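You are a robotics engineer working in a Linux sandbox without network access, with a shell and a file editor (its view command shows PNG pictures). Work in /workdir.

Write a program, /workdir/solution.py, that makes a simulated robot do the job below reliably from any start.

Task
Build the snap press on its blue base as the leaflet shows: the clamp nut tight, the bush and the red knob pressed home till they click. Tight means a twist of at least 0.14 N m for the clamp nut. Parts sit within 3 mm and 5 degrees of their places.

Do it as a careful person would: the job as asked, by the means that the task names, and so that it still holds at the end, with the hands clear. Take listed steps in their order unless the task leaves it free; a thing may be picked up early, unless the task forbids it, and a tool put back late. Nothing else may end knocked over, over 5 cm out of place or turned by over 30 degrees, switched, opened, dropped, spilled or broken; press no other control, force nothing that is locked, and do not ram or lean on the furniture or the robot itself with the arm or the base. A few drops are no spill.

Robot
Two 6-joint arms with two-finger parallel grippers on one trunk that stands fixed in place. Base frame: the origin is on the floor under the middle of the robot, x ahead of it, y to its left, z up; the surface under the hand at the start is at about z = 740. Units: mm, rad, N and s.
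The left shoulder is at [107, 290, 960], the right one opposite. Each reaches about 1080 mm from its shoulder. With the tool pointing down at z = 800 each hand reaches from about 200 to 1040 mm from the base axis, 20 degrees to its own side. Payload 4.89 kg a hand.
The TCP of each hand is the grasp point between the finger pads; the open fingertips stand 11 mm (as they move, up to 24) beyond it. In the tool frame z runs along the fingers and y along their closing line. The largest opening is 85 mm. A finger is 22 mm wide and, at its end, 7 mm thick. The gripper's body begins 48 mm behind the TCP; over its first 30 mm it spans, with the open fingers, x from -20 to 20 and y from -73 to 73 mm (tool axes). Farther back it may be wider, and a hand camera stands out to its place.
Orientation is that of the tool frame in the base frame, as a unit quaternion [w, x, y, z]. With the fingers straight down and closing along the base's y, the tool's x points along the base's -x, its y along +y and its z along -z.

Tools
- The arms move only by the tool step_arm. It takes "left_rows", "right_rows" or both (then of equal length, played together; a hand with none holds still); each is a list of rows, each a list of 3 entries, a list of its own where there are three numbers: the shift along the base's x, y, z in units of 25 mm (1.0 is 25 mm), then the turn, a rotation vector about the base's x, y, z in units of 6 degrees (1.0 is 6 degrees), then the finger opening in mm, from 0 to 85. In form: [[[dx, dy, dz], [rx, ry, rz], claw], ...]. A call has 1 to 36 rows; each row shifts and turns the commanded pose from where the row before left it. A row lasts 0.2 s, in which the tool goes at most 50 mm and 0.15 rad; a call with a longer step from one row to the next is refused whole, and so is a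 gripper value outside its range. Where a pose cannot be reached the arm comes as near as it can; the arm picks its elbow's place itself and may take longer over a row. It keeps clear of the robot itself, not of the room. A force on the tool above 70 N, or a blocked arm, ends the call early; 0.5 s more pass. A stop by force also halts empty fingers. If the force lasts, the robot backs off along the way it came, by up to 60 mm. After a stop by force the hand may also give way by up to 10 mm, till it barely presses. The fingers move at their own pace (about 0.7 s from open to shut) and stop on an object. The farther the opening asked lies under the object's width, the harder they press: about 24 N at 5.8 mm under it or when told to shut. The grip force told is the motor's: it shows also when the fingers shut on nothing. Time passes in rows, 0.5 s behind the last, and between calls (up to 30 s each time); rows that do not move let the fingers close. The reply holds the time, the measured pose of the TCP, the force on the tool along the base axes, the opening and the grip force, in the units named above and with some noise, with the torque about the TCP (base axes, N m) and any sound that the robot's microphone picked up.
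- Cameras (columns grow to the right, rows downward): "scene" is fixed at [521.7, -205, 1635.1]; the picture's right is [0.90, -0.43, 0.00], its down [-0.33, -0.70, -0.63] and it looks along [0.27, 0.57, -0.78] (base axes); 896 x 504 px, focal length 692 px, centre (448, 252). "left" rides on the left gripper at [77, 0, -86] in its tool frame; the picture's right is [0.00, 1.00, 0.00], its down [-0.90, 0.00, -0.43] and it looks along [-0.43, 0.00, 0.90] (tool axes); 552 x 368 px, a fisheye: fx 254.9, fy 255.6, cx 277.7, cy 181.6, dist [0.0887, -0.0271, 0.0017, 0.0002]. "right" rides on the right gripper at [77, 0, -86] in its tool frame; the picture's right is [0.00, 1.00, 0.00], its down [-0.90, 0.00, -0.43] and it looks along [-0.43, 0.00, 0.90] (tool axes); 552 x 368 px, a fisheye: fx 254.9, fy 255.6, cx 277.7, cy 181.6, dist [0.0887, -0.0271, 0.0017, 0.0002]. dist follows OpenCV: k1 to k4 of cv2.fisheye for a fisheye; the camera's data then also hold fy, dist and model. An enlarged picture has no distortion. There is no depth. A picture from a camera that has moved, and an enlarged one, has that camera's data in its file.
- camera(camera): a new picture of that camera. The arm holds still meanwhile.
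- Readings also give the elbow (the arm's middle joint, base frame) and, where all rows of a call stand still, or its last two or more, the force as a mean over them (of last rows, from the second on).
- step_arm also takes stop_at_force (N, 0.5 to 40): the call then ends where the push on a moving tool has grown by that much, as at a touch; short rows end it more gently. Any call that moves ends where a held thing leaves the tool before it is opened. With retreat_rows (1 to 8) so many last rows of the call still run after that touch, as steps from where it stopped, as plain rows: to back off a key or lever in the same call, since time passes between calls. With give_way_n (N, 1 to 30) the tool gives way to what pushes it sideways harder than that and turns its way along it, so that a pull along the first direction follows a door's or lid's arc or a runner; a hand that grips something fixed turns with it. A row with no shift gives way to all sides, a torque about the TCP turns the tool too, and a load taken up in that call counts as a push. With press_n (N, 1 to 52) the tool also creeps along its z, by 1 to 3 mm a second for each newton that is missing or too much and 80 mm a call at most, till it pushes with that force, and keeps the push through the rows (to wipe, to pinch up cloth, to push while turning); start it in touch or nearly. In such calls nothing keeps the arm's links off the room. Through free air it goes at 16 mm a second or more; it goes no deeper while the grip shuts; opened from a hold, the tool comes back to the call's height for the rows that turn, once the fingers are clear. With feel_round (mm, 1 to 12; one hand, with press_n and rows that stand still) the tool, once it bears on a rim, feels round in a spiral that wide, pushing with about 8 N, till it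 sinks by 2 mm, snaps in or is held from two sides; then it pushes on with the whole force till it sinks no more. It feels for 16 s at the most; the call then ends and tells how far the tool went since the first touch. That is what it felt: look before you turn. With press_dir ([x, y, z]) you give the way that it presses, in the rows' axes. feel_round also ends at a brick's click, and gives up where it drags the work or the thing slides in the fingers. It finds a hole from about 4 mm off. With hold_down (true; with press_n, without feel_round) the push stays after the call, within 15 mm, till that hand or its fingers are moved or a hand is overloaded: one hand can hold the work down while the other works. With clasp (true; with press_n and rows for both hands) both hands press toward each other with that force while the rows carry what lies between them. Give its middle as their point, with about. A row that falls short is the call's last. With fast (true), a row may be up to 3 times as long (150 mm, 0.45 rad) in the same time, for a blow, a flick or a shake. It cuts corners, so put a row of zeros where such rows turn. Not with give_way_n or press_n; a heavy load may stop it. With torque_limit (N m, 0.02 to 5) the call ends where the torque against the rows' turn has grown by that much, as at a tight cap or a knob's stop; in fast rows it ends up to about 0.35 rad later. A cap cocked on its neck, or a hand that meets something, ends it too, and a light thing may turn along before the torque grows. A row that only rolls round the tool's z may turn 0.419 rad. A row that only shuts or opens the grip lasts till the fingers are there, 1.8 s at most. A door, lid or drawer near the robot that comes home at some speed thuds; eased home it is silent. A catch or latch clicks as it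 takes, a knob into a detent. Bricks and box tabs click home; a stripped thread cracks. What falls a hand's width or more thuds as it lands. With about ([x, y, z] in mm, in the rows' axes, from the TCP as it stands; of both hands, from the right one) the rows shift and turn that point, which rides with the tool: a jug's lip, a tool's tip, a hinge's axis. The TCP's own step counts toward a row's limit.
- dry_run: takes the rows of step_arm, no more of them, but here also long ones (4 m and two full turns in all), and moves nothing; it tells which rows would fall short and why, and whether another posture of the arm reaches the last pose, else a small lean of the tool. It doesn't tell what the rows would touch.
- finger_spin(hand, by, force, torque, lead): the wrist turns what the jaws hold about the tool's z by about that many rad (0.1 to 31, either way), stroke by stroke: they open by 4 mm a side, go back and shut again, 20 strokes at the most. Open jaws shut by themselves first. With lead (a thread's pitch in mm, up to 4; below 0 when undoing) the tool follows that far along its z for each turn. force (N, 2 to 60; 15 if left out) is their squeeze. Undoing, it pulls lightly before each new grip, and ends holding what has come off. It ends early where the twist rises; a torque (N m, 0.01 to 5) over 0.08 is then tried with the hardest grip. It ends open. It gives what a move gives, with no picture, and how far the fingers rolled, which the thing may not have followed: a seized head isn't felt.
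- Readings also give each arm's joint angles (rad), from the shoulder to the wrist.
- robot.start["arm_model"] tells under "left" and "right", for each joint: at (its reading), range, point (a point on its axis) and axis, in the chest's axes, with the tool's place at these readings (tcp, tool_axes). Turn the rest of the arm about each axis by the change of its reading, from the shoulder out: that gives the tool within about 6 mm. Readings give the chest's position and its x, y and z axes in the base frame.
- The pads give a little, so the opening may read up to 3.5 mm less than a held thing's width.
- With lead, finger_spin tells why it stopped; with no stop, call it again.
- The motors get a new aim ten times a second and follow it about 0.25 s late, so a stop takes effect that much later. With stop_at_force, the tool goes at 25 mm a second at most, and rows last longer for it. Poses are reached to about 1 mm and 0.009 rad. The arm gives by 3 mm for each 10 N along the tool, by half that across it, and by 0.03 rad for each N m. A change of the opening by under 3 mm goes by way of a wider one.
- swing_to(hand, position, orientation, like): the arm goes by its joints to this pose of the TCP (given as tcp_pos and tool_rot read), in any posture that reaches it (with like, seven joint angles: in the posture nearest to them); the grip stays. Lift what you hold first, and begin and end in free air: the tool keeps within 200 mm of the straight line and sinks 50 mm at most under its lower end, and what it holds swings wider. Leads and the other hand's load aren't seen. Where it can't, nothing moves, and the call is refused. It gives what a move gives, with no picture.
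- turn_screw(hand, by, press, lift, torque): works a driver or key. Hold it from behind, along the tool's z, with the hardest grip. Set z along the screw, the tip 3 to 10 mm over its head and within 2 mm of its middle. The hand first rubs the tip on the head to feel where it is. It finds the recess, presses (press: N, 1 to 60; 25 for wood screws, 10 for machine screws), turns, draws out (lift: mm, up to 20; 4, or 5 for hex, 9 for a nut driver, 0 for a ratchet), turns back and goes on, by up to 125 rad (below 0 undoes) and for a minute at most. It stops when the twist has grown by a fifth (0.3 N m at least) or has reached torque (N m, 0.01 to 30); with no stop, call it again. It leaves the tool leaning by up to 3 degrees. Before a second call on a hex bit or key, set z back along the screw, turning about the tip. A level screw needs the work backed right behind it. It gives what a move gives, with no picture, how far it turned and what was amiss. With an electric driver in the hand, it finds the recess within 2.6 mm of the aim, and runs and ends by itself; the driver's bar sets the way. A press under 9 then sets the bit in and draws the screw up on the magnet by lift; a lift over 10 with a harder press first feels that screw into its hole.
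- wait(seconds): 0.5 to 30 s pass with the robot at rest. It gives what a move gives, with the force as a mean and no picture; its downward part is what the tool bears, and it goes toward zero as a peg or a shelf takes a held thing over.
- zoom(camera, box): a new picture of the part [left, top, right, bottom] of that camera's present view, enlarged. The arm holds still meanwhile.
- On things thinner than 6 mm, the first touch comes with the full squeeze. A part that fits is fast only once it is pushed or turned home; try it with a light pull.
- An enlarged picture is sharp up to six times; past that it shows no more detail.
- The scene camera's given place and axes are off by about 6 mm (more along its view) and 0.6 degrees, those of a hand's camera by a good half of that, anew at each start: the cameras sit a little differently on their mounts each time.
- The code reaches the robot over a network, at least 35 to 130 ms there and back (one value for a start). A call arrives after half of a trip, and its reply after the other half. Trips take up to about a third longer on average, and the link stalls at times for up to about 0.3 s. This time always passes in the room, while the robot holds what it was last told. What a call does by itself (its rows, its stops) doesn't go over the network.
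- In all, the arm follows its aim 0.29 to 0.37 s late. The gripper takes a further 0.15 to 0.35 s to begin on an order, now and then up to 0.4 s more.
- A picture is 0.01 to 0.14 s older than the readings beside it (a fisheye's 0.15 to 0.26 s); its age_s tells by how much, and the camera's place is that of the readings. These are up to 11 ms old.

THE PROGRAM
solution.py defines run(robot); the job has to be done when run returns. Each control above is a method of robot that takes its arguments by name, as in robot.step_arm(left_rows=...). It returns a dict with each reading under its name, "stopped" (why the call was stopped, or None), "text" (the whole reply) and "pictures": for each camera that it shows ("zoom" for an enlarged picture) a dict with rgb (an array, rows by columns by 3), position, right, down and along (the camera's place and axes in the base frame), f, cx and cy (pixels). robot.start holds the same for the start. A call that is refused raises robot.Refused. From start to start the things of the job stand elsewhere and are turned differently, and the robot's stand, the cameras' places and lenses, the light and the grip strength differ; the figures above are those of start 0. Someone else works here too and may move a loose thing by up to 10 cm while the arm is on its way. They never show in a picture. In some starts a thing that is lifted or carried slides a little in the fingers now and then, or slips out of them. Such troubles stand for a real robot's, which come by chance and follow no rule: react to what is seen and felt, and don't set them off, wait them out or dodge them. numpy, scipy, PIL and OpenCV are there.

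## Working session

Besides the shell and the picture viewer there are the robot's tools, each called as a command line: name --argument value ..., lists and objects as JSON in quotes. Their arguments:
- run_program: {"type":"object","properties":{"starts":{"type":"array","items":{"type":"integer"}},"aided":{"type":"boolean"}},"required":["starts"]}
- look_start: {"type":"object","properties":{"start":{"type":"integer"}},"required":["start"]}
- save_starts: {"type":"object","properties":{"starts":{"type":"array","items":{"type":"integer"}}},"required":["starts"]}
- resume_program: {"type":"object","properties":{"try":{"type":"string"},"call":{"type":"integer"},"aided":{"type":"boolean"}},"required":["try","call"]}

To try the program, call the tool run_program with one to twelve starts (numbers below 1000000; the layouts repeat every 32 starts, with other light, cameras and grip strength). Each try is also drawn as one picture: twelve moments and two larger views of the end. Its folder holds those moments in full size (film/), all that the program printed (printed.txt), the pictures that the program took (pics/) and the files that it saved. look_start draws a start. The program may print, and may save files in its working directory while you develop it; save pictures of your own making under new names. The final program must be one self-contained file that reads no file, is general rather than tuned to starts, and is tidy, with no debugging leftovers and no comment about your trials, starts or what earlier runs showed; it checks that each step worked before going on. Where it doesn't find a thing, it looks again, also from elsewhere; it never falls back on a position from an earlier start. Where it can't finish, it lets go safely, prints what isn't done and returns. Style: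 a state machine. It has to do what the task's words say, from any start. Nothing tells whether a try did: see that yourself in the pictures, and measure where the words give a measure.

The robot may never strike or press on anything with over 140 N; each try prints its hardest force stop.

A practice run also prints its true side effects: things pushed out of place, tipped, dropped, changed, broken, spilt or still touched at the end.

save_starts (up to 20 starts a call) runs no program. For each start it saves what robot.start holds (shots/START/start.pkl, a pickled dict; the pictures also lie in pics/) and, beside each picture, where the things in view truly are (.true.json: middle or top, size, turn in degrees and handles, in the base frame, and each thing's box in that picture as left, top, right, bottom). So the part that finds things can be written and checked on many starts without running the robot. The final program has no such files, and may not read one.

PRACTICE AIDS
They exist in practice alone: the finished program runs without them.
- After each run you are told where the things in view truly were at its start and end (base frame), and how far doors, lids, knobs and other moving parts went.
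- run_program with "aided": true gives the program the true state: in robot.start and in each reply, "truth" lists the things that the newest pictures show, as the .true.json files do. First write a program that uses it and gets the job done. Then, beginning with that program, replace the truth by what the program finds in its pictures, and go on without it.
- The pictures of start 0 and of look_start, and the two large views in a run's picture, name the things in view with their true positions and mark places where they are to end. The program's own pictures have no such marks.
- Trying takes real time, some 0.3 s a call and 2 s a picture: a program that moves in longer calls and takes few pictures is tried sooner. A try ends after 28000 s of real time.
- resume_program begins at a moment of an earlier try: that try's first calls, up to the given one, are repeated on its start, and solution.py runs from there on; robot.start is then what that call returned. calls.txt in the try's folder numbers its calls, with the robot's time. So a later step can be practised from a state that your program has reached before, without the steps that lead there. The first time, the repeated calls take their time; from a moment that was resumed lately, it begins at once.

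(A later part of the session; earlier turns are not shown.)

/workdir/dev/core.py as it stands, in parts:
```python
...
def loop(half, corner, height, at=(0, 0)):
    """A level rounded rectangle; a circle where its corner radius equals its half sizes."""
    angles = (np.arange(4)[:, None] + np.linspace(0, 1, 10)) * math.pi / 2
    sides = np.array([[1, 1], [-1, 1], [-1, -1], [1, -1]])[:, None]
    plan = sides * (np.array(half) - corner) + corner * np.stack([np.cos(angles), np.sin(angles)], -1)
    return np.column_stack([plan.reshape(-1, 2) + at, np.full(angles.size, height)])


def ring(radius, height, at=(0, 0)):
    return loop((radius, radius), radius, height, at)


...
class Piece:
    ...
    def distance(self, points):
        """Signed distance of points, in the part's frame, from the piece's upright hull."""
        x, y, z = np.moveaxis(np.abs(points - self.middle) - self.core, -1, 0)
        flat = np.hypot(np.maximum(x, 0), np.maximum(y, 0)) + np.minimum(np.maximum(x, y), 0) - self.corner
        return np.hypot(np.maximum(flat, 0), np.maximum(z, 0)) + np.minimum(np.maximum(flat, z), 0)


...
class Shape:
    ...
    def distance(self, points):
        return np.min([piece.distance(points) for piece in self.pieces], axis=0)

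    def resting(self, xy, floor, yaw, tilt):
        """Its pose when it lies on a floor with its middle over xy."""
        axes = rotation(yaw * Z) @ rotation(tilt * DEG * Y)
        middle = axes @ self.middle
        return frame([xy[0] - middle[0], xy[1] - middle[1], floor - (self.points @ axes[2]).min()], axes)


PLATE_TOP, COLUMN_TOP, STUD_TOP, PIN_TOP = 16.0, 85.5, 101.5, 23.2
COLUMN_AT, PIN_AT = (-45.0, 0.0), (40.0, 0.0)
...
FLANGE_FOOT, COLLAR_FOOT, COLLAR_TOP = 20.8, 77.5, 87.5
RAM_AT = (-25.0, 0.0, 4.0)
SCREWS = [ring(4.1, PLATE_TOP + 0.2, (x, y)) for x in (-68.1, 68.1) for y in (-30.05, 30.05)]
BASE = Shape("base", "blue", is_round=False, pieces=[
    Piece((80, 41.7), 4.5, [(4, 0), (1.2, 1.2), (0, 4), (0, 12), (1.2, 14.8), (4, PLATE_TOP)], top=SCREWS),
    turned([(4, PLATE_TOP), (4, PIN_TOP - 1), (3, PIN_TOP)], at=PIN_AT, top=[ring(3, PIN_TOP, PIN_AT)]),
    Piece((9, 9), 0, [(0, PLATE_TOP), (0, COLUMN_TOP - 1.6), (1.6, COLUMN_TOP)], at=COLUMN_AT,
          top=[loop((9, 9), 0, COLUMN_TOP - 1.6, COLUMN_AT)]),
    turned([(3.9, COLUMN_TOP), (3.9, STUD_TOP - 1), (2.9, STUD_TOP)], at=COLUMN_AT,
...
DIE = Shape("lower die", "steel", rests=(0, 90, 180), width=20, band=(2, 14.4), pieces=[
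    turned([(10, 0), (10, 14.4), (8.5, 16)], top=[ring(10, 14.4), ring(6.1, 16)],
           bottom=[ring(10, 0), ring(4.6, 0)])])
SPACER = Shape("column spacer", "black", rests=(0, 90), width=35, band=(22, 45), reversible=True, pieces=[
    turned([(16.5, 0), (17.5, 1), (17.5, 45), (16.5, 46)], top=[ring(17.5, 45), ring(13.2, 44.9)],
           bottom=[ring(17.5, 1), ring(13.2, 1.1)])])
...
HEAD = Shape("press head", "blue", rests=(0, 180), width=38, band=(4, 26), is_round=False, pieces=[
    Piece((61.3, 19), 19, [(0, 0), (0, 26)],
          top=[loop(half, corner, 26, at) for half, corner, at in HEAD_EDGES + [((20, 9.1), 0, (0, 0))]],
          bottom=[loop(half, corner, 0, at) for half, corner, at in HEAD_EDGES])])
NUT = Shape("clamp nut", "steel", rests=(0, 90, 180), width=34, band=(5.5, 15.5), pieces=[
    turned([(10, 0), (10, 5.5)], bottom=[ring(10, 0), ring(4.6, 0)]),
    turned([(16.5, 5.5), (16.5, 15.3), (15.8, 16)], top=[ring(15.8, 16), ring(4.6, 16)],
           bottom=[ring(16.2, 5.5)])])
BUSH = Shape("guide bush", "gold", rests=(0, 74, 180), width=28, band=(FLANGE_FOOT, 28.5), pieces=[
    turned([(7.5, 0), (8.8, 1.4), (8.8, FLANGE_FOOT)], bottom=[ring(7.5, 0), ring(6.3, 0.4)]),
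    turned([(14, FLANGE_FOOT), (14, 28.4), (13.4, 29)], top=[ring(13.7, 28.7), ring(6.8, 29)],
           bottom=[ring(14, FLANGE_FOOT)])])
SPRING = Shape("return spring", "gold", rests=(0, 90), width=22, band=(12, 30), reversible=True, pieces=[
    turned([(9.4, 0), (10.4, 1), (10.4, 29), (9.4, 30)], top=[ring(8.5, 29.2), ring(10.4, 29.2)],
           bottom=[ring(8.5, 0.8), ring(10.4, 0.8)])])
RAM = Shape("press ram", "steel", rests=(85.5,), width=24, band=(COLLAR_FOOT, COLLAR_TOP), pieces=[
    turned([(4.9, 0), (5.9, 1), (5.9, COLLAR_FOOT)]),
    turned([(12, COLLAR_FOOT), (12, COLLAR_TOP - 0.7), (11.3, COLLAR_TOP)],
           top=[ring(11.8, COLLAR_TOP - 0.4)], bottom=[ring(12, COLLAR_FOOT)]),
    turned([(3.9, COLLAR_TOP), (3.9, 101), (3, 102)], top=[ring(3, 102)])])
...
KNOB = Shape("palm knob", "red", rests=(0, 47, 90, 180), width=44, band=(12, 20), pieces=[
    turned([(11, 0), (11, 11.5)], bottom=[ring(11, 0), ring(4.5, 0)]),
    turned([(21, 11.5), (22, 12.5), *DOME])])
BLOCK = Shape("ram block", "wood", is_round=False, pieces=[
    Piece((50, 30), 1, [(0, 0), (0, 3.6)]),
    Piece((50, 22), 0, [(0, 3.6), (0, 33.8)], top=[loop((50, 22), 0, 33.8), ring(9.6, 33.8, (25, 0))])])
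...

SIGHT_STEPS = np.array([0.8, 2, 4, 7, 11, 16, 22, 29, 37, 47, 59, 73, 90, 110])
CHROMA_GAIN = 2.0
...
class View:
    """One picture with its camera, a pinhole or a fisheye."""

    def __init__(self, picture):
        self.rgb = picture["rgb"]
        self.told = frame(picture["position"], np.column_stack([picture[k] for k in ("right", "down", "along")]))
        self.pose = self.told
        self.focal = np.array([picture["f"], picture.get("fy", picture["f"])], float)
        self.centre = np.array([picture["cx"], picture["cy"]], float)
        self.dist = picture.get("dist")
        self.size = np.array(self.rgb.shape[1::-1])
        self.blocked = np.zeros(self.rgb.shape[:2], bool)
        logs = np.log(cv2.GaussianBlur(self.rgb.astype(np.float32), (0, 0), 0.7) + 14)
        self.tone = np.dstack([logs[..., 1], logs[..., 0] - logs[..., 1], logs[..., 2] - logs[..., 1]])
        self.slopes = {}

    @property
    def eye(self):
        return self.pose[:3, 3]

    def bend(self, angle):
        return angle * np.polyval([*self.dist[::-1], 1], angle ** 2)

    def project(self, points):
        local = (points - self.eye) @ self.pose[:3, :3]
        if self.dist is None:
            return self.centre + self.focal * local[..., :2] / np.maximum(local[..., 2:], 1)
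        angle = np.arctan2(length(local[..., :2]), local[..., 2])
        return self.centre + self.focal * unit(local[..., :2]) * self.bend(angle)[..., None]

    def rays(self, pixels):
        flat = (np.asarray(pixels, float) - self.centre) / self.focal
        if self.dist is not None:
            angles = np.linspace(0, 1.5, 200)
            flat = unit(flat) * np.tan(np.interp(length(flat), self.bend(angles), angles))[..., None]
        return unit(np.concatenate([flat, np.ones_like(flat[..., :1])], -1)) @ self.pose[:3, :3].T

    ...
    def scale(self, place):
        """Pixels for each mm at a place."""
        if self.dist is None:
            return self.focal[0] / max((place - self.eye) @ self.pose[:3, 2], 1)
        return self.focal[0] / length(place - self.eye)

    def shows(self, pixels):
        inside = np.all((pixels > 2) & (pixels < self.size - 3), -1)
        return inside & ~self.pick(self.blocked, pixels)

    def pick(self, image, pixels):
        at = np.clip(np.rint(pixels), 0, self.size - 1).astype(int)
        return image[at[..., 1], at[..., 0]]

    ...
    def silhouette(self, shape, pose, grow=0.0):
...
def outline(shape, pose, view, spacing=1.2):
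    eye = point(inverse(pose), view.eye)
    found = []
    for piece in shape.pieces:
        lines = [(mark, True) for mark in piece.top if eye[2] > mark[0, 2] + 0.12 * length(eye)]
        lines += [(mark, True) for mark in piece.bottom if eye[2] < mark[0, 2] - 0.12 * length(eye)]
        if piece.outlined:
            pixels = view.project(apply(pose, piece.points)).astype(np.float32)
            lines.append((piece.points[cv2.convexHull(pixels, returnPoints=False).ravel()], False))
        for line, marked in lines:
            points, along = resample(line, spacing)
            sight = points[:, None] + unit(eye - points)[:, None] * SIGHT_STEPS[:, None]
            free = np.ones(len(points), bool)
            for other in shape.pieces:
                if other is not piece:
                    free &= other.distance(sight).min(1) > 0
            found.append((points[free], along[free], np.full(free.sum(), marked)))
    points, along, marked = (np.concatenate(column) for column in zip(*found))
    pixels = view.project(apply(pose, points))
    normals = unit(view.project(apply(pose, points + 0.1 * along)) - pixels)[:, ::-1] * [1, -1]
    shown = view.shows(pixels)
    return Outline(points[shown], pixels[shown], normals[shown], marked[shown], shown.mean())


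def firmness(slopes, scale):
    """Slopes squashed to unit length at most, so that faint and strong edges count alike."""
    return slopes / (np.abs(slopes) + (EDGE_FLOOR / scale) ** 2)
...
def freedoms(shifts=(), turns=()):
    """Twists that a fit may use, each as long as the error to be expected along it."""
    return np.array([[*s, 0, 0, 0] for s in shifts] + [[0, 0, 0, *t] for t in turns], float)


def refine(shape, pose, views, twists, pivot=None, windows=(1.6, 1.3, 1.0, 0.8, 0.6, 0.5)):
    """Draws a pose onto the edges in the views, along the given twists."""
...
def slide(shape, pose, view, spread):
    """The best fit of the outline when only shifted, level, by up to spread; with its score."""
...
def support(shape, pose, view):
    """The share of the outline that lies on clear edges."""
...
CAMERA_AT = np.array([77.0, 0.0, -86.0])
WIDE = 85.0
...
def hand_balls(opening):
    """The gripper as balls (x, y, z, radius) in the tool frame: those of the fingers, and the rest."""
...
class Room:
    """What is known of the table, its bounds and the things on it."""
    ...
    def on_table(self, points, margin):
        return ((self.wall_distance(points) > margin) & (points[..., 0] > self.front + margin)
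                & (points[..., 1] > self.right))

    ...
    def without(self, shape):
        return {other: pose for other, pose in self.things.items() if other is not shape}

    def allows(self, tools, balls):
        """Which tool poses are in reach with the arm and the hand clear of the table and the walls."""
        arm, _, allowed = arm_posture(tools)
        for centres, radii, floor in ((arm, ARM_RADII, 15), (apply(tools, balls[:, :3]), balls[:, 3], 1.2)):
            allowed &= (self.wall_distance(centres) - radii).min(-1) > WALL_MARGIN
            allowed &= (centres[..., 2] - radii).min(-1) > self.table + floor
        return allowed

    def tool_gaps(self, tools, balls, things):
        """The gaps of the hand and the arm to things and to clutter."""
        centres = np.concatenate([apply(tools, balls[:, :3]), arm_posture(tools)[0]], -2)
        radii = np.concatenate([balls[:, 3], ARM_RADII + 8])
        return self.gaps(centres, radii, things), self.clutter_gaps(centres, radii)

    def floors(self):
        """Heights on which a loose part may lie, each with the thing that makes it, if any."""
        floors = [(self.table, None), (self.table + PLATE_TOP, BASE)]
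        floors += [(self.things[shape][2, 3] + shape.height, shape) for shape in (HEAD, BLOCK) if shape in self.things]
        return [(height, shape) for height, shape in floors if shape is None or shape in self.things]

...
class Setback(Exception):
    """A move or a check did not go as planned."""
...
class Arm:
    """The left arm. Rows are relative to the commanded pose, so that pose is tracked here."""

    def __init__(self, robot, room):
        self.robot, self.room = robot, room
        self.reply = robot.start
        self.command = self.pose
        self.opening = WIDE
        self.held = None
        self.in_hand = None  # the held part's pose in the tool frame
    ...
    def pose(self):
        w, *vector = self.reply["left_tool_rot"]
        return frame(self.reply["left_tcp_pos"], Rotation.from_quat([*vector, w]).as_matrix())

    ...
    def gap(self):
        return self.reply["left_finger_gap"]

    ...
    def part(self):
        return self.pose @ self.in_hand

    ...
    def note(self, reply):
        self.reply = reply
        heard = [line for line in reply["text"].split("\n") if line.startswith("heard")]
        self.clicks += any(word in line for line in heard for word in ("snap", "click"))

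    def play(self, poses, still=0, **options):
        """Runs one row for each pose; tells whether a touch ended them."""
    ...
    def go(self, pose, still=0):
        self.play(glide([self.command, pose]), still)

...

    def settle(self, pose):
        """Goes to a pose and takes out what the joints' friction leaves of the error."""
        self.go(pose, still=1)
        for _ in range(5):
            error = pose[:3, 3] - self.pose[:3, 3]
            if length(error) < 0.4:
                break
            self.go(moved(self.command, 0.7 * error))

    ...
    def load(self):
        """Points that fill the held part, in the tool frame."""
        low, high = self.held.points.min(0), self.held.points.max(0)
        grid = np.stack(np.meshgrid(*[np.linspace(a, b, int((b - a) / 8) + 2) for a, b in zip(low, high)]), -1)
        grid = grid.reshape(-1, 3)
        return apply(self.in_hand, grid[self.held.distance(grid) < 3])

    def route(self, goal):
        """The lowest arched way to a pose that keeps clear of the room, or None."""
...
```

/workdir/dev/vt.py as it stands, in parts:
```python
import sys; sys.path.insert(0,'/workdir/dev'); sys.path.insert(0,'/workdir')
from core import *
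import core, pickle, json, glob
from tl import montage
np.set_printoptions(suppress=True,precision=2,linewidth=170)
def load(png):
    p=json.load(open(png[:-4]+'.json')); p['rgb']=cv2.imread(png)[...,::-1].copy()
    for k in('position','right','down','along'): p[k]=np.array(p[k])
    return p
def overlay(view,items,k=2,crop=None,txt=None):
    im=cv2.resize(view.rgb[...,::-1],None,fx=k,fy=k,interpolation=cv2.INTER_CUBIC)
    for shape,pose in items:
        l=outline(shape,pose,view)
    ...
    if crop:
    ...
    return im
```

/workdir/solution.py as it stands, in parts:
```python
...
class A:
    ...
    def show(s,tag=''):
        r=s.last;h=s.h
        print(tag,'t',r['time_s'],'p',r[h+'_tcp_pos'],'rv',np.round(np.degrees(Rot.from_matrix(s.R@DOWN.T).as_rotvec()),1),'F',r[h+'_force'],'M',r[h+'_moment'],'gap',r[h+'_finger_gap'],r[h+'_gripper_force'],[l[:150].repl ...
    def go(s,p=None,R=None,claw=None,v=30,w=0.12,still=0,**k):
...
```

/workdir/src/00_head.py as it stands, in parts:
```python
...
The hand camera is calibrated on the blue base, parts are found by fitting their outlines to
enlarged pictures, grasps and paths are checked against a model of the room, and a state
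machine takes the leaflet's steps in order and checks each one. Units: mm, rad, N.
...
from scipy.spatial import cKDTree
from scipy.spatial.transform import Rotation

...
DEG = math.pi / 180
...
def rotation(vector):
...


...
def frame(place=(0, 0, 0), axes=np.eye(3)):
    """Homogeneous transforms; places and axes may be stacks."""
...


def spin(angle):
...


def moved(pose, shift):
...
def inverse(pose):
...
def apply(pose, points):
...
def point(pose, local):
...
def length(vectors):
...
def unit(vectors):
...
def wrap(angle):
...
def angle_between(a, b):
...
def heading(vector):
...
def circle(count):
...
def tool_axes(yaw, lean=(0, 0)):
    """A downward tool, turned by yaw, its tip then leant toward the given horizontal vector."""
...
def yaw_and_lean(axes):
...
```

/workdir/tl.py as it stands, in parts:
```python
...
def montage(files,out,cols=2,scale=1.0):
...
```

```bash
cd /workdir && python3 - <<'E'
s=open('src/40_arm.py').read()
s=s.replace('''    def settle(self, pose):
        """Goes to a pose and takes out what the joints' friction leaves of the error."""
        self.go(pose, still=1)
        for _ in range(5):
            error = pose[:3, 3] - self.pose[:3, 3]
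''','''    def settle(self, pose, at=(0, 0, 0)):
        """Goes to a pose and takes out the error that the joints' friction leaves at a point of the tool."""
        self.go(pose, still=1)
        for _ in range(5):
            error = point(pose, at) - point(self.pose, at)
''')
open('src/40_arm.py','w').write(s)
s=open('src/20_vision.py').read()
s=s.replace('''    def __init__(self, picture):
        self.rgb = picture["rgb"]
        self.told = frame(picture["position"], np.column_stack([picture[k] for k in ("right", "down", "along")]))
        self.pose = self.told
''','''    def __init__(self, picture):
        self.rgb = picture["rgb"]
        self.pose = frame(picture["position"], np.column_stack([picture[k] for k in ("right", "down", "along")]))
        self.carrier = self.pose  # the frame on which the camera is mounted
''')
s=s.replace('''    def pick(self, image, pixels):''','''    @property
    def grid(self):
        return np.stack(np.meshgrid(*map(np.arange, self.size)), -1)

    def block(self, centres, radii):
        """Marks what lies behind the given balls, or outside the lens's circle, as not shown."""
        rays = self.rays(self.grid[1::3, 1::3]).astype(np.float32)
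        sight = centres - self.eye
        hidden = rays @ unit(sight).T > np.cos(np.arcsin(np.minimum(radii / length(sight), 1)))
        hidden = hidden.any(-1) | (rays @ self.pose[:3, 2] < math.cos(60 * DEG))
        self.blocked = cv2.resize(hidden.astype(np.uint8), tuple(self.size), interpolation=cv2.INTER_NEAREST) > 0

    def pick(self, image, pixels):''')
open('src/20_vision.py','w').write(s)
E
cat > src/50_eye.py <<'E'
# --------------------------------------------------------------------------- looking

CLEAR_SIGHT = unit(np.array([-0.3, 0, 0.95]))  # tool frame: a line of sight that passes over the fingers
COLOURS = ("blue", "wood", "red", "gold", "black", "steel")
LOOSE = (HEAD, BLOCK, KNOB, BUSH, SPRING, SPACER, NUT, DIE, RAM)
RECOGNISED = 0.45


def colour_masks(view, table):
    """Masks of the kit's colours, judged against the table's own tone."""
    light, red, blue = np.moveaxis(view.tone - table, -1, 0)
    hue, strength = np.arctan2(blue, red) / DEG, np.hypot(red, blue)
    black = (light < -0.85) & (strength < 0.45) & (red > 0.08)
    masks = {"blue": (hue > 72) & (strength > 0.25),
             "wood": (hue > -50) & (hue < -12) & (strength > 0.33),
             "red": (hue > -12) & (hue < 30) & (strength > 0.6),
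             "gold": (hue > -125) & (hue < -50) & (strength > 0.28),
             "black": black,
             "steel": (hue > -12) & (hue < 72) & (strength > 0.15) & (strength < 0.6) & ~black}
    return {name: mask & ~view.blocked for name, mask in masks.items()}


def morph(mask, operation, size):
    kernel = cv2.getStructuringElement(cv2.MORPH_ELLIPSE, (size, size))
    return cv2.morphologyEx(mask.astype(np.uint8), operation, kernel) > 0


@dataclass
class Blob:
    """A patch of one colour, laid out on a level plane."""
    colour: str
    pixels: np.ndarray
    places: np.ndarray
    area: float

    @property
    def middle(self):
        return self.places.mean(0)

    @property
    def yaw(self):
        return heading(np.linalg.eigh(np.cov(self.places[:, :2].T))[1][:, 1])


def find_blobs(view, colour, mask, height):
    """The patches of a mask, the largest first."""
    count, labels = cv2.connectedComponents(morph(morph(mask, cv2.MORPH_CLOSE, 5), cv2.MORPH_OPEN, 3).astype(np.uint8))
    blobs = []
    for label in range(1, count):
        pixels = np.argwhere(labels == label)[:, ::-1]
        places = view.ground(pixels, height)
        blobs.append(Blob(colour, pixels, places, len(pixels) / view.scale(places.mean(0)) ** 2))
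    return sorted([blob for blob in blobs if blob.area > 45], key=lambda blob: -blob.area)


def loose_twists(shape, pose, height=0.3, tilt=0.003):
    """How a part that lies on something may be off from where it is believed."""
    upright = shape.is_round and abs(pose[2, 2]) > 0.99
    turns = [tilt * X, tilt * Y] + ([] if upright else [0.1 * Z])
    return freedoms([4 * X, 4 * Y, height * Z], turns)


class Eye:
    """The hand camera, and what it can learn of the room."""

    def __init__(self, robot, arm, room):
        self.robot, self.arm, self.room = robot, arm, room
        self.lens = View(robot.start["pictures"]["left"])
        self.to_carrier = arm.pose[:3, :3].T @ self.lens.pose[:3, :3]
        self.mount = inverse(frame(arm.pose[:3, 3], self.lens.pose[:3, :3])) @ self.lens.pose
        self.table_tone = None
        self.overviews = []

    def develop(self, picture):
        view, tool = View(picture), self.arm.pose
        view.carrier = frame(tool[:3, 3], view.pose[:3, :3])
        view.pose = view.carrier @ self.mount
        if not self.arm.held:
            balls = np.vstack(hand_balls(np.clip(self.arm.gap, 0, WIDE)))[:-4]
            view.block(apply(tool, balls[:, :3]), balls[:, 3] + 3)
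        return view

    def wide(self):
        view = self.develop(self.robot.camera(camera="left")["pictures"]["left"])
        tones = view.tone[~view.blocked & (view.rays(view.grid)[..., 2] < -0.75)]
        if self.table_tone is not None:
            tones = tones[length((tones - self.table_tone)[:, 1:]) < 0.1]
        if len(tones) > 3000:
            self.table_tone = np.median(tones, 0)
        return view

    def close(self, centre, radius):
        """An enlarged picture of a ball of the room."""
        self.lens.pose = self.arm.pose @ frame(axes=self.to_carrier) @ self.mount
        half = float(np.clip(1.1 * radius * self.lens.scale(centre), 31, min(self.lens.size) / 2))
        u, v = np.clip(self.lens.project(centre), half, self.lens.size - half)
        return self.develop(self.robot.zoom(camera="left", box=[u - half, v - half, u + half, v + half])["pictures"]["zoom"])

    def hide_things(self, view, shape, pose):
        """Blocks the parts of a view in which other things stand in front of a part."""
        reach = length(point(pose, shape.middle) - view.eye)
        for other, place in self.room.without(shape).items():
            nearer = length(point(place, other.middle) - view.eye) < reach - 10
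            if nearer and other is not BASE and (point(place, other.middle) - view.eye) @ view.pose[:3, 2] > 60:
                view.blocked = view.blocked | view.silhouette(other, place, grow=1)

    def viewpoint(self, target, distance, axes):
        return frame(target - axes @ (CAMERA_AT + distance * CLEAR_SIGHT), axes)

    def look_at(self, target, distance, yaw=None):
        """Brings the camera over a place, by preference with the given yaw; tells whether it could."""
        yaw = yaw_and_lean(self.arm.command[:3, :3])[0] if yaw is None else yaw
        leans = [(0, 0)] + [lean * DEG * np.array([math.cos(a), math.sin(a)]) for lean in (18, 32) for a in circle(8)]
        choices = [(turn, lean, far) for turn in wrap(circle(12)) for lean in leans for far in (0, 60)]
        tools = np.array([self.viewpoint(target, distance + far, tool_axes(yaw + turn, lean))
                          for turn, lean, far in choices])
        costs = np.array([0.5 * abs(turn) + 1.5 * length(np.array(lean)) + far / 100 for turn, lean, far in choices])
        costs += 3 * np.maximum(angle_between(tools[:, :3, :3] @ CLEAR_SIGHT, -Z) - 20 * DEG, 0)
        return self.visit(tools[np.argsort(costs)])

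    def visit(self, tools):
        """Goes to the first of these tool poses that has room round it and a way to it."""
        balls = np.vstack(hand_balls(self.arm.opening))
        roomy = self.room.allows(tools, balls) & (np.minimum(*self.room.tool_gaps(tools, balls, self.room.things)) > 14)
        for tool in tools[roomy][:5]:
            rows = self.arm.route(tool)
            if rows is not None:
                self.arm.play(rows, still=2)
                return True
        return False

    def map_bounds(self):
        """Finds the table's front edge, the wall beside it and the leaning leaflet in the overviews."""
        room, step = self.room, 4.0
        xs, ys = np.arange(100, 1200, step), np.arange(-100, 900, step)
        cells = np.stack(np.meshgrid(xs, ys, [room.table], indexing="ij"), -1)[:, :, 0]
        seen, bare = np.zeros((2, len(xs), len(ys)), bool)
        for view in self.overviews:
            pixels = view.project(cells)
            shown = view.shows(pixels)
            seen |= shown
            bare |= shown & (length((view.pick(view.tone, pixels) - self.table_tone)[..., 1:]) < 0.11)
        _, labels = cv2.connectedComponents(morph(bare, cv2.MORPH_OPEN, 3).astype(np.uint8))
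        bare = labels == np.argmax(np.bincount(labels[labels > 0]))

        def ends(bare, seen, along, across):
            """Where each row of table cells is seen to end."""
            last = bare.shape[1] - 1 - np.argmax(bare[:, ::-1], 1)
            beyond = seen[np.arange(len(bare)), np.minimum(last + 3, bare.shape[1] - 1)]
            good = beyond & (bare.sum(1) > 30)
            return across[good], along[last[good]]

        _, sides = ends(bare, seen, ys, xs)
        if len(sides) < 20:
            raise Setback("the table's edge is not to be seen")
        wall = np.median(sides) + 5
        middle = (ys > wall - 450) & (ys < wall - 130)
        _, fronts = ends(bare.T[middle, ::-1], seen.T[middle, ::-1], xs[::-1], ys[middle])
        at, backs = ends(bare.T[middle], seen.T[middle], xs, ys[middle])
        if len(backs) < 15:
            raise Setback("the leaflet is not to be seen")
        slope = np.clip(theilslopes(backs, at)[0], -0.2, 0.2)
        room.front, room.right = (np.median(fronts) if len(fronts) > 10 else xs[0]), wall - 620
        room.walls = [(wall * Y, -Y),
                      (np.array([np.median(backs - slope * at), 0, room.table]), unit(np.array([-1, slope, 0.52])))]

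    def recognise(self, shape, blob, wide, view):
        """The best way in which a part could lie so as to make a blob, with its rating."""
        middle, tries = blob.pixels.mean(0), []
        for floor, carrier in self.room.floors():
            if carrier is shape:
                continue
            for tilt in shape.rests:
                if shape.is_round and tilt % 180 == 0:
                    yaws = [0]
                elif shape.reach > 45:
                    yaws = blob.yaw + np.add.outer([0, math.pi], np.arange(-12, 13, 4) * DEG).ravel()
                else:
                    yaws = circle(24)[:12 if shape.reversible else 24]
                place = wide.ground(middle, point(shape.resting((0, 0), floor, 0, tilt), shape.middle)[2])
                below = np.array([*place[:2], floor - 2])
                if carrier and carrier.distance(point(inverse(self.room.things[carrier]), below)) > 3:
                    continue
                fits = [slide(shape, shape.resting(place, floor, yaw, tilt), view, 8 + shape.reach / 5) for yaw in yaws]
                tries += sorted(fits, key=lambda fit: -fit[0])[:2]
        poses = [refine(shape, pose, [view], loose_twists(shape, pose))
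                 for _, pose in sorted(tries, key=lambda fit: -fit[0])[:5]]
        return max([(self.rating(shape, pose, blob, wide, view), pose) for pose in poses], key=lambda fit: fit[0])

    def rating(self, shape, pose, blob, wide, view):
        covered = wide.pick(wide.silhouette(shape, pose, grow=2.5), blob.pixels).mean()
        inside = view.silhouette(shape, pose) & ~view.blocked
        filled = colour_masks(view, self.table_tone)[shape.colour][inside].mean() if inside.any() else 0
        wanted = 0.15 if shape.colour == "steel" else 0.6
        return support(shape, pose, view) * math.sqrt(covered) * min(filled / wanted, 1)

    def unexplained(self, wide):
        """The mask of where the table is seen well, and of where known things stand in it."""
        ground = wide.ground(wide.grid, self.room.table)
        sight = ground - wide.eye
        good = self.room.on_table(ground, 9) & ~wide.blocked & (length(sight) < 560) & (unit(sight)[..., 2] < -0.55)
        known = np.zeros_like(good)
        for shape, pose in self.room.things.items():
            known |= wide.silhouette(shape, pose, grow=3)
        return good, known

    def scan(self):
        """Takes a picture, names the things in it that are new or have moved, and notes the rest as clutter."""
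        room, wide = self.room, self.wide()
        masks = colour_masks(wide, self.table_tone)
        for colour in COLOURS:
            good, known = self.unexplained(wide)
            for blob in find_blobs(wide, colour, masks[colour] & good & ~known, room.table + 12):
                self.identify(blob, wide)
        good, known = self.unexplained(wide)
        rest = morph(np.any(list(masks.values()), 0) & good & ~known, cv2.MORPH_OPEN, 5)
        old = np.column_stack([room.clutter, np.full(len(room.clutter), room.table)])
        kept = room.clutter[~(wide.shows(wide.project(old)) & wide.pick(good, wide.project(old)))]
        new = wide.ground(np.argwhere(rest)[:, ::-1], room.table + 10)[:, :2]
        room.clutter = np.vstack([kept, np.unique(np.round(new / 6) * 6, axis=0)])

    def identify(self, blob, wide):
        room = self.room
        shapes = [shape for shape in LOOSE if shape.colour == blob.colour and shape not in room.fixed
                  and (0.05 if blob.colour == "steel" else 0.3) < blob.area / (shape.reach * min(shape.reach, 25)) < 5
                  and (shape not in room.things or length(room.things[shape][:3, 3] - blob.middle) < 150)]
        if not shapes:
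            return
        view = self.close(blob.middle, 1.2 * max(shape.reach for shape in shapes if shape is not RAM or blob.area > 150 or len(shapes) == 1) + 14)
        rating, pose, shape = max([(*self.recognise(shape, blob, wide, view), shape) for shape in shapes],
                                  key=lambda fit: fit[0])
        trace("identify", blob.colour, blob.middle, blob.area, shape, pose, rating)
        if rating > RECOGNISED:
            room.things[shape] = pose
            if shape is BLOCK and RAM not in room.fixed:
                self.find_standing_ram()

    def find_standing_ram(self):
        guess = frame(point(self.room.things[BLOCK], RAM_AT))
        view = self.close(point(guess, RAM.middle + 15 * Z), 50)
        pose = refine(RAM, slide(RAM, guess, view, 4)[1], [view], freedoms([X, Y], [0.02 * X, 0.02 * Y]), pivot=20 * Z)
        trace("ram", pose, support(RAM, pose, view))
        if support(RAM, pose, view) > 0.35:
            self.room.things[RAM] = pose

    def find_base(self):
        wide = self.overviews[-1]
        ground = wide.ground(wide.grid, self.room.table + PLATE_TOP)
        blue = morph(colour_masks(wide, self.table_tone)["blue"] & self.room.on_table(ground, 15), cv2.MORPH_CLOSE, 9)
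        for blob in find_blobs(wide, "blue", blue, self.room.table + PLATE_TOP)[:2]:
            view = self.close(blob.middle, 125)
            rating, pose = self.recognise(BASE, blob, wide, view)
            trace("base", blob.middle, blob.area, pose, rating)
            if rating > 0.3:
                self.room.things[BASE] = pose
                return
        raise Setback("the base is not to be seen")

    def calibrate(self):
        """Finds the camera's true mount and the base's true pose from views all round the base."""
        room, views = self.room, []
        stances = [(0, 0, 0), (0, 25, 0), (60, 0, 0), (110, 0, 22), (130, 0, 0), (0, -22, 0),
                   (-60, 0, 0), (-90, 0, 30), (-140, 0, 0)]
        target = point(room.things[BASE], 25 * Z)
        for yaw, *lean in stances:
            axes = tool_axes(yaw * DEG, np.array(lean) * DEG)
            if self.visit(np.array([self.viewpoint(target, distance, axes) for distance in (260, 300)])):
                views.append(self.close(target, 105))
        marks = np.array([*[screw.mean(0) for screw in SCREWS], (*PIN_AT, PIN_TOP), (*COLUMN_AT, STUD_TOP)])
        for spread in (12, 2, 1):
            base, sightings = room.things[BASE], []
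            for view in views:
                view.pose = view.carrier @ self.mount
                pose = refine(BASE, slide(BASE, base, view, spread)[1], [view],
                              freedoms([3 * X, 3 * Y, 3 * Z], [0.005 * X, 0.005 * Y, 0.02 * Z]),
                              windows=np.linspace(1 + spread / 8, 0.6, 5))
                trace("cal", pose, support(BASE, pose, view))
                if support(BASE, pose, view) > 0.35:
                    sightings.append((view, view.project(apply(pose, marks))))
            if len(sightings) < 4:
                raise Setback("the base is not seen clearly enough")
            self.mount, room.things[BASE] = adjust_mount(self.mount, base, marks, sightings)
        room.table = room.things[BASE][2, 3]
        for view in self.overviews:
            view.pose = view.carrier @ self.mount
        self.map_bounds()


def adjust_mount(mount, base, marks, sightings):
    """The camera mount and base pose with which marks on the base fall where they were seen."""
    def unpack(x):
        return mount @ frame(x[:3], rotation(x[3:6] / 200)), moved(base, x[6:9]) @ spin(x[9] / 100)

    def misses(x):
        new_mount, new_base = unpack(x)
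        for view, _ in sightings:
            view.pose = view.carrier @ new_mount
        return np.concatenate([0.05 * x] + [(view.project(apply(new_base, marks)) - pixels).ravel()
                                            for view, pixels in sightings])

    fit = least_squares(misses, np.zeros(10), loss="soft_l1", f_scale=0.7)
    trace("adjust", fit.x, np.sqrt(np.mean(fit.fun ** 2)))
    return unpack(fit.x)


E
sed -i 's/^from scipy.spatial.transform import Rotation/from scipy.spatial.transform import Rotation\nfrom scipy.stats import theilslopes/' src/00_head.py
cat > dev/wrap.py <<'E'

# ---- dev wrapper
import pickle as _pk, time as _time, traceback as _tb, zlib as _zl
np.set_printoptions(suppress=True, precision=2, linewidth=200)
def _fmt(a):
    if isinstance(a, Shape): return a.name
    if isinstance(a, np.ndarray) and a.shape == (4, 4):
        return '<%.1f %.1f %.1f t%.1f y%.0f>' % (*a[:3, 3], angle_between(a[:3, 2], Z) / DEG, heading(a[:3, 0]) / DEG)
    if isinstance(a, (float, np.floating)): return '%.2f' % a
    return str(a)
_S = {'n': 0, 't': 0, 'truth': {}}
def trace(*a): print('[%d %.0fs]' % (_S['n'], _S['t']), *map(_fmt, a), flush=True)
class _Spy:
    def __init__(s, robot): s.r = robot; s.start = robot.start; s.Refused = robot.Refused; s.log = [('start', {}, robot.start)]
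    def __getattr__(s, name):
        f = getattr(s.r, name)
        def call(**k):
            r = f(**k); s.log.append((name, k, r)); _S['n'] += 1; _S['t'] = r.get('time_s', _S['t'])
            for t in r.get('truth', []): _S['truth'][t['name']] = t
            ex = [l for l in r.get('text', '').split('\n') if not l.startswith(('left_', 'right_', 'time_s', 'chest', 'left joints', 'right joints'))]
            if name not in ('camera', 'zoom') and ex:
                trace('   ', name, r.get('left_tcp_pos'), 'F', r.get('left_force'), 'gap', r.get('left_finger_gap'), [e.replace('the commanded pose', 'cmd').replace('the force on the tool changed by as much as was asked', 'TOUCH').split('; cmd')[0][:170] for e in ex])
            return r
        return call
_run = run
def run(robot):
    spy = _Spy(robot); t = _time.time()
    try: _run(spy)
    except Exception: _tb.print_exc(); print(_tb.format_exc())
    finally:
        print('real', round(_time.time() - t), 'cpu', round(_time.process_time()))
        if not getattr(robot, 'replay', False):
            for _, _, r in spy.log:
                for p in r.get('pictures', {}).values():
                    if not isinstance(p['rgb'], bytes): p['rgb'] = cv2.imencode('.png', p['rgb'])[1].tobytes()
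            _pk.dump(spy.log, open('log.pkl', 'wb'))
E
cat > build.sh <<'E'
#!/bin/sh
cd /workdir; cat src/[0-9]*.py dev/wrap.py > dev/core.py; cp dev/core.py solution.py
E
cat > dev/replay.py <<'E'
import sys,pickle,glob,numpy as np,cv2
sys.path.insert(0,'/workdir/dev')
def loadlog(name):
    f=glob.glob('/workdir/runs/%s*/log.pkl'%name)[0]; log=pickle.load(open(f,'rb'))
    for _,_,r in log:
        for p in r.get('pictures',{}).values():
            if isinstance(p['rgb'],bytes): p['rgb']=cv2.imdecode(np.frombuffer(p['rgb'],np.uint8),1)
    return log
class End(BaseException): pass
class Fake:
    replay=True
    class Refused(Exception): pass
    def __init__(s,log,upto=10**9): s.log=log; s.start=log[0][2]; s.i=0; s.upto=upto
    def __getattr__(s,name):
        def call(**k):
            s.i+=1
            if s.i>=min(len(s.log),s.upto): raise End('end')
            n,kk,r=s.log[s.i]
            if n!=name: raise End(f'diverged at {s.i}: {name} vs {n}')
            return r
        return call
if __name__=='__main__':
    import core
    try: core.run(Fake(loadlog(sys.argv[1]),int(sys.argv[2]) if len(sys.argv)>2 else 10**9))
    except End as e: print(e)
E
cat > src/90_job.py <<'E'
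def run(robot):
    room = Room()
    arm = Arm(robot, room)
    eye = Eye(robot, arm, room)
    shift = (np.array([400, -300, 1120]) - robot.start["right_tcp_pos"]) / 25 / 14
    arm.note(robot.step_arm(right_rows=[[list(shift), [0, 0, 0], WIDE]] * 14))
    for x in (470, 680):
        arm.go(frame([x, 290, 1090], tool_axes(0)), still=2)
        eye.overviews.append(eye.wide())
    trace(eye.table_tone)
    eye.map_bounds()
    trace(room.front, room.walls)
    eye.find_base()
    eye.calibrate()
    trace(room.front, room.walls, room.things[BASE], eye.mount)
    B = room.things[BASE][:3, 3]
    for d in ((-150, -140), (70, -140), (70, 150), (-150, 140)):
        trace('look', d, eye.look_at(B + [*d, 0], 290, yaw=0))
        eye.scan()
    for s, p in room.things.items():
        t = _S['truth'].get(s.name)
        trace(s, p, point(p, s.middle) - t['centre'] if t else None, t and (t['tilt'], t['yaw']))
    trace('clutter', len(room.clutter), room.clutter[room.clutter[:, 1] > room.right + 110])
E
./build.sh && python3 -c "import sys; sys.path.insert(0,'dev'); import core"
```

```text
(no output)
```

run_program --starts '[0]' --aided true

```text
start 0: the program ran to its end; ended at 69 s after 45 calls; force stops 0; side effects: none; picture: runs/014_start0/film.png
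truly, at the start (base frame, mm): lower die middle [730.0, 384.0, 748.0], turned -28.0 degrees; column spacer middle [912.0, 224.0, 763.0], turned -171.0 degrees; press head middle [957.0, 95.0, 753.0], turned -86.0 degrees; return spring middle [810.0, 91.0, 755.0], turned -15.0 degrees; press ram middle [807.0, 522.0, 795.0], turned -119.0 degrees; clamp nut middle [680.0, 203.0, 748.0], turned -131.0 degrees; guide bush middle [851.0, 209.0, 754.0], turned -54.0 degrees; palm knob middle [612.0, 199.0, 755.0], turned 105.0 degrees; form slice middle [718.0, -53.0, 750.0], turned -97.0 degrees; form neck middle [772.0, 32.0, 759.0], turned -90.0 degrees; form slice middle [717.0, -173.0, 750.0], turned -91.0 degrees; form slice middle [822.0, -53.0, 750.0], turned -90.0 degrees
truly, at the end (base frame, mm): lower die middle [730.0, 384.0, 748.0], turned -28.0 degrees; column spacer middle [912.0, 224.0, 763.0], turned -171.0 degrees; press head middle [957.0, 95.0, 753.0], turned -86.0 degrees; return spring middle [810.0, 91.0, 755.0], turned -15.0 degrees; press ram middle [807.0, 522.0, 795.0], turned -119.0 degrees; clamp nut middle [680.0, 203.0, 748.0], turned -131.0 degrees; guide bush middle [851.0, 209.0, 754.0], turned -54.0 degrees; palm knob middle [612.0, 199.0, 755.0], turned 105.0 degrees; ram block middle [828.0, 510.0, 757.0], turned -29.0 degrees; snap press leaflet middle [1095.0, 320.0, 873.0], turned -91.0 degrees; form neck middle [772.0, 32.0, 759.0], turned -90.0 degrees; neck disc middle [882.0, 32.0, 744.0], turned -90.0 degrees
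1 307.2 740.7 t0.1 y90> <-3.2 -33.7 -118.0 t0.2 y-0>
[23 50s] look (-150, -140) True
[25 50s] identify blue [946.7   97.41 752.68] 3581.04 press head <956.8 95.7 766.6 t180.0 y94> 0.82
[26 50s] identify wood [810.73 491.16 752.68] 1781.98 ram block <805.9 471.4 740.7 t0.0 y-29> 0.20
[27 50s] identify red [611.66 199.42 752.68] 1652.06 palm knob <611.9 199.7 740.7 t0.0 y-0> 0.95
[28 50s] identify gold [858.81 210.37 752.68] 794.44 guide bush <850.7 210.1 740.7 t0.0 y-0> 0.79
[29 50s] identify gold [811.95  89.8  752.68] 692.69 return spring <810.0 91.7 740.7 t0.0 y-0> 0.77
[30 50s] identify black [939.35 226.98 752.68] 1039.44 column spacer <912.1 224.9 740.6 t0.0 y0> 0.53
[31 50s] identify steel [680.18 202.71 752.68] 676.11 clamp nut <679.8 203.3 740.7 t0.0 y0> 0.67
[32 50s] identify steel [729.46 384.93 752.68] 200.60 lower die <729.8 384.8 740.7 t0.0 y-0> 0.80
[33 50s] identify steel [838.84 456.99 752.68] 75.82 press ram <791.7 503.1 746.6 t85.5 y-35> 0.15
[34 60s] look (70, -140) True
[36 60s] identify wood [828.1  513.16 752.68] 7223.37 ram block <827.2 509.6 740.7 t0.0 y-29> 0.61
[37 60s] ram <805.6 525.5 744.7 t0.1 y0> 0.25
[38 60s] identify steel [773.73  20.97 752.68] 191.12 press ram <710.0 -3.9 746.6 t85.5 y28> 0.00
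[39 60s] identify steel [882.27  28.47 752.68] 181.53 press ram <821.4 10.4 746.6 t85.5 y30> 0.00
[40 65s] look (70, 150) True
[42 65s] identify steel [811.13 573.8  752.68] 111.14 press ram <863.8 545.3 746.6 t85.5 y156> 0.20
[43 69s] look (-150, 140) True
[45 69s] identify steel [869.81 567.26 752.68] 160.25 press ram <821.4 565.3 746.6 t85.5 y24> 0.00
[45 69s] base <827.1 307.2 740.7 t0.1 y90> None None
[45 69s] press head <956.8 95.7 766.6 t180.0 y94> [-0.19  0.73  0.59] (0, -86.0)
[45 69s] palm knob <611.9 199.7 740.7 t0.0 y-0> [-0.12  0.7   0.17] (0, 105.0)
[45 69s] guide bush <850.7 210.1 740.7 t0.0 y-0> [-0.32  1.09  1.2 ] (0, -54.0)
[45 69s] return spring <810.0 91.7 740.7 t0.0 y-0> [0.01 0.66 0.68] (0, -15.0)
[45 69s] column spacer <912.1 224.9 740.6 t0.0 y0> [0.08 0.88 0.65] (0, -171.0)
[45 69s] clamp nut <679.8 203.3 740.7 t0.0 y0> [-0.17  0.26  0.68] (0, -131.0)
[45 69s] lower die <729.8 384.8 740.7 t0.0 y-0> [-0.25  0.84  0.68] (0, -28.0)
[45 69s] ram block <827.2 509.6 740.7 t0.0 y-29> [-0.76 -0.44  0.56] (0, -29.0)
[45 69s] clutter 63 [[810. 570.]
 [810. 576.]
 [816. 570.]
 [816. 576.]
 [864. 564.]
 [864. 570.]
 [870. 564.]
 [870. 570.]
 [876. 564.]
 [876. 570.]
 [876. 576.]
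 [882. 570.]
 [882. 576.]]
real 73 cpu 15
```

```bash
cd /workdir; cat runs/014*/printed.txt | cut -c1-220 | head -90
```

```text
[5 8s] [ 4.96 -0.19 -0.13]
[5 8s] 400.00 [(array([  0., 593.,   0.]), array([-0., -1., -0.])), (array([992.,   0., 740.]), array([-0.89,  0.  ,  0.46]))]
[6 8s] base [819.78 308.93 756.  ] 11671.64 <826.2 310.8 739.9 t0.1 y90> 0.43
[22 42s] cal <829.5 310.4 734.2 t0.1 y90> 0.68
[22 42s] cal <831.7 310.2 736.1 t0.1 y90> 0.64
[22 42s] cal <825.4 310.8 734.8 t0.1 y90> 0.73
[22 42s] cal <823.5 311.1 735.1 t0.0 y90> 0.63
[22 42s] cal <822.8 307.2 733.9 t0.0 y90> 0.72
[22 42s] cal <830.8 306.6 734.2 t0.1 y90> 0.71
[22 42s] cal <830.2 308.2 734.0 t0.2 y90> 0.78
[22 42s] cal <827.3 303.2 734.1 t0.1 y90> 0.74
[22 42s] adjust [-3.29  0.1  -6.84 -0.32  0.21 -0.57  0.84 -3.57  0.69  0.63] 0.24
[22 42s] cal <827.2 307.3 740.1 t0.2 y90> 0.69
[22 42s] cal <827.0 307.1 740.6 t0.0 y90> 0.65
[22 42s] cal <826.9 307.1 740.8 t0.0 y90> 0.74
[22 42s] cal <827.2 307.7 740.2 t0.1 y90> 0.63
[22 42s] cal <826.8 307.3 739.9 t0.1 y90> 0.73
[22 42s] cal <827.0 307.1 740.2 t0.1 y90> 0.71
[22 42s] cal <827.1 307.2 740.5 t0.1 y90> 0.79
[22 42s] cal <827.1 307.1 740.2 t0.1 y90> 0.74
[22 42s] adjust [-0.06 -0.1  -0.37 -0.14  0.07 -0.21  0.01 -0.04  0.07  0.1 ] 0.23
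[22 42s] cal <827.1 307.3 740.4 t0.1 y90> 0.69
[22 42s] cal <826.9 307.1 740.9 t0.0 y90> 0.65
[22 42s] cal <826.8 307.1 741.2 t0.0 y90> 0.74
[22 42s] cal <827.3 307.5 740.5 t0.1 y90> 0.63
[22 42s] cal <826.8 307.3 740.2 t0.1 y90> 0.73
[22 42s] cal <827.0 307.2 740.6 t0.1 y90> 0.71
[22 42s] cal <827.1 307.1 740.8 t0.1 y90> 0.79
[22 42s] cal <827.1 307.2 740.5 t0.1 y90> 0.74
[22 42s] adjust [-0.   -0.05 -0.03 -0.05  0.01 -0.04 -0.   -0.    0.    0.02] 0.23
[22 42s] 400.00 [(array([  0., 597.,   0.]), array([-0., -1., -0.])), (array([1000.  ,    0.  ,  740.68]), array([-0.89,  0.  ,  0.46]))] <827.1 307.2 740.7 t0.1 y90> <-3.2 -33.7 -118.0 t0.2 y-0>
[23 50s] look (-150, -140) True
[25 50s] identify blue [946.7   97.41 752.68] 3581.04 press head <956.8 95.7 766.6 t180.0 y94> 0.82
[26 50s] identify wood [810.73 491.16 752.68] 1781.98 ram block <805.9 471.4 740.7 t0.0 y-29> 0.20
[27 50s] identify red [611.66 199.42 752.68] 1652.06 palm knob <611.9 199.7 740.7 t0.0 y-0> 0.95
[28 50s] identify gold [858.81 210.37 752.68] 794.44 guide bush <850.7 210.1 740.7 t0.0 y-0> 0.79
[29 50s] identify gold [811.95  89.8  752.68] 692.69 return spring <810.0 91.7 740.7 t0.0 y-0> 0.77
[30 50s] identify black [939.35 226.98 752.68] 1039.44 column spacer <912.1 224.9 740.6 t0.0 y0> 0.53
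[31 50s] identify steel [680.18 202.71 752.68] 676.11 clamp nut <679.8 203.3 740.7 t0.0 y0> 0.67
[32 50s] identify steel [729.46 384.93 752.68] 200.60 lower die <729.8 384.8 740.7 t0.0 y-0> 0.80
[33 50s] identify steel [838.84 456.99 752.68] 75.82 press ram <791.7 503.1 746.6 t85.5 y-35> 0.15
[34 60s] look (70, -140) True
[36 60s] identify wood [828.1  513.16 752.68] 7223.37 ram block <827.2 509.6 740.7 t0.0 y-29> 0.61
[37 60s] ram <805.6 525.5 744.7 t0.1 y0> 0.25
[38 60s] identify steel [773.73  20.97 752.68] 191.12 press ram <710.0 -3.9 746.6 t85.5 y28> 0.00
[39 60s] identify steel [882.27  28.47 752.68] 181.53 press ram <821.4 10.4 746.6 t85.5 y30> 0.00
[40 65s] look (70, 150) True
[42 65s] identify steel [811.13 573.8  752.68] 111.14 press ram <863.8 545.3 746.6 t85.5 y156> 0.20
[43 69s] look (-150, 140) True
[45 69s] identify steel [869.81 567.26 752.68] 160.25 press ram <821.4 565.3 746.6 t85.5 y24> 0.00
[45 69s] base <827.1 307.2 740.7 t0.1 y90> None None
[45 69s] press head <956.8 95.7 766.6 t180.0 y94> [-0.19  0.73  0.59] (0, -86.0)
[45 69s] palm knob <611.9 199.7 740.7 t0.0 y-0> [-0.12  0.7   0.17] (0, 105.0)
[45 69s] guide bush <850.7 210.1 740.7 t0.0 y-0> [-0.32  1.09  1.2 ] (0, -54.0)
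[45 69s] return spring <810.0 91.7 740.7 t0.0 y-0> [0.01 0.66 0.68] (0, -15.0)
[45 69s] column spacer <912.1 224.9 740.6 t0.0 y0> [0.08 0.88 0.65] (0, -171.0)
[45 69s] clamp nut <679.8 203.3 740.7 t0.0 y0> [-0.17  0.26  0.68] (0, -131.0)
[45 69s] lower die <729.8 384.8 740.7 t0.0 y-0> [-0.25  0.84  0.68] (0, -28.0)
[45 69s] ram block <827.2 509.6 740.7 t0.0 y-29> [-0.76 -0.44  0.56] (0, -29.0)
[45 69s] clutter 63 [[810. 570.]
 [810. 576.]
 [816. 570.]
 [816. 576.]
 [864. 564.]
 [864. 570.]
 [870. 564.]
 [870. 570.]
 [876. 564.]
 [876. 570.]
 [876. 576.]
 [882. 570.]
 [882. 576.]]
real 73 cpu 15
```

```bash
cd /workdir && python3 - <<'E'
s=open('src/20_vision.py').read()
s=s.replace('''        self.slopes = {}

    @property
    def eye''','''        self.slopes = {}
        self.things = {}  # shape: pose of what may stand in the way

    @property
    def eye''')
s=s.replace('''    pixels = view.project(apply(pose, points))
    normals = unit(view.project(apply(pose, points + 0.1 * along)) - pixels)[:, ::-1] * [1, -1]
    shown = view.shows(pixels)
''','''    pixels = view.project(apply(pose, points))
    normals = unit(view.project(apply(pose, points + 0.1 * along)) - pixels)[:, ::-1] * [1, -1]
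    shown = view.shows(pixels)
    sight = apply(pose, points[:, None] + unit(eye - points)[:, None] * SIGHT_STEPS[:, None])
    for other, place in view.things.items():
        if other is not shape and length(sight - point(place, other.middle)).min() < other.reach:
            shown &= other.distance(apply(inverse(place), sight)).min(1) > -0.5
''')
s=s.replace("SIGHT_STEPS = np.array([0.8, 2, 4, 7, 11, 16, 22, 29, 37, 47, 59, 73, 90, 110])","SIGHT_STEPS = np.array([0.8, 2, 4, 7, 11, 16, 22, 29, 37, 46, 56, 67, 79, 92, 106, 121, 137])")
open('src/20_vision.py','w').write(s)
s=open('src/50_eye.py').read()
i=s.index('    def hide_things'); j=s.index('    def viewpoint')
s=s[:i]+s[j:]
s=s.replace('''        view.pose = view.carrier @ self.mount
        if not self.arm.held:''','''        view.pose, view.things = view.carrier @ self.mount, self.room.things
        if not self.arm.held:''')
s=s.replace('''        filled = colour_masks(view, self.table_tone)[shape.colour][inside].mean() if inside.any() else 0
        wanted = 0.15 if shape.colour == "steel" else 0.6
        return support(shape, pose, view) * math.sqrt(covered) * min(filled / wanted, 1)
''','''        coloured = colour_masks(view, self.table_tone)[shape.colour]
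        filled = coloured[inside].mean() if inside.any() else 0
        rating = support(shape, pose, view) * math.sqrt(covered)
        if shape is HEAD:
            label = loop((14, 5), 0, HEAD.height * (pose[2, 2] > 0))
            blank = view.pick(coloured, view.project(apply(pose, label))).mean()
            rating *= 1 - 0.5 * (blank if pose[2, 2] > 0 else 1 - blank)
        return rating * min(filled / (0.15 if shape.colour == "steel" else 0.6), 1)
''')
s=s.replace("slide(RAM, guess, view, 4)","slide(RAM, guess, view, 7)")
s=s.replace('''            if shape is BLOCK and RAM not in room.fixed:
                self.find_standing_ram()
''','')
s=s.replace('''                self.identify(blob, wide)
''','''                self.identify(blob, wide)
            if colour == BLOCK.colour and BLOCK in room.things and RAM not in room.things:
                self.find_standing_ram(wide)
''')
s=s.replace('''    def find_standing_ram(self):
        guess = frame(point(self.room.things[BLOCK], RAM_AT))
''','''    def find_standing_ram(self, wide):
        guess = frame(point(self.room.things[BLOCK], RAM_AT))
        if not wide.shows(wide.project(apply(guess, ring(14, COLLAR_TOP)))).all():
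            return
''')
open('src/50_eye.py','w').write(s)
E
./build.sh; cd dev; cat > t4.py <<'E'
from vt import *
from replay import *
import core
out=[]
o=core.support
def sp(s,p,v):
    r=o(s,p,v)
    if s is RAM and p[2,2]>.9: out.append(overlay(v,[(s,p)],1,txt='%.2f'%r))
    return r
core.support=sp
try: core.run(Fake(loadlog('014')))
except End as e: print(e)
montage(out[:1]+['/workdir/runs/014_start0/pics/%03d_left.png'%i for i in (24,35,41,44)],'/tmp/m.png',3,1)
E
python3 t4.py | tail -22; ls ../runs/014*/pics | grep left.png
```

```text
000_left.png
004_left.png
006_left.png
031_left.png
043_left.png
050_left.png
054_left.pngTraceback (most recent call last):
  File "/workdir/dev/t4.py", line 11, in <module>
    try: core.run(Fake(loadlog('014')))
                       ~~~~~~~^^^^^^^
  File "/workdir/dev/replay.py", line 4, in loadlog
    f=glob.glob('/workdir/runs/%s*/log.pkl'%name)[0]; log=pickle.load(open(f,'rb'))
      ~~~~~~~~~~~~~~~~~~~~~~~~~~~~~~~~~~~~~~~~~~~^^^
IndexError: list index out of range
```

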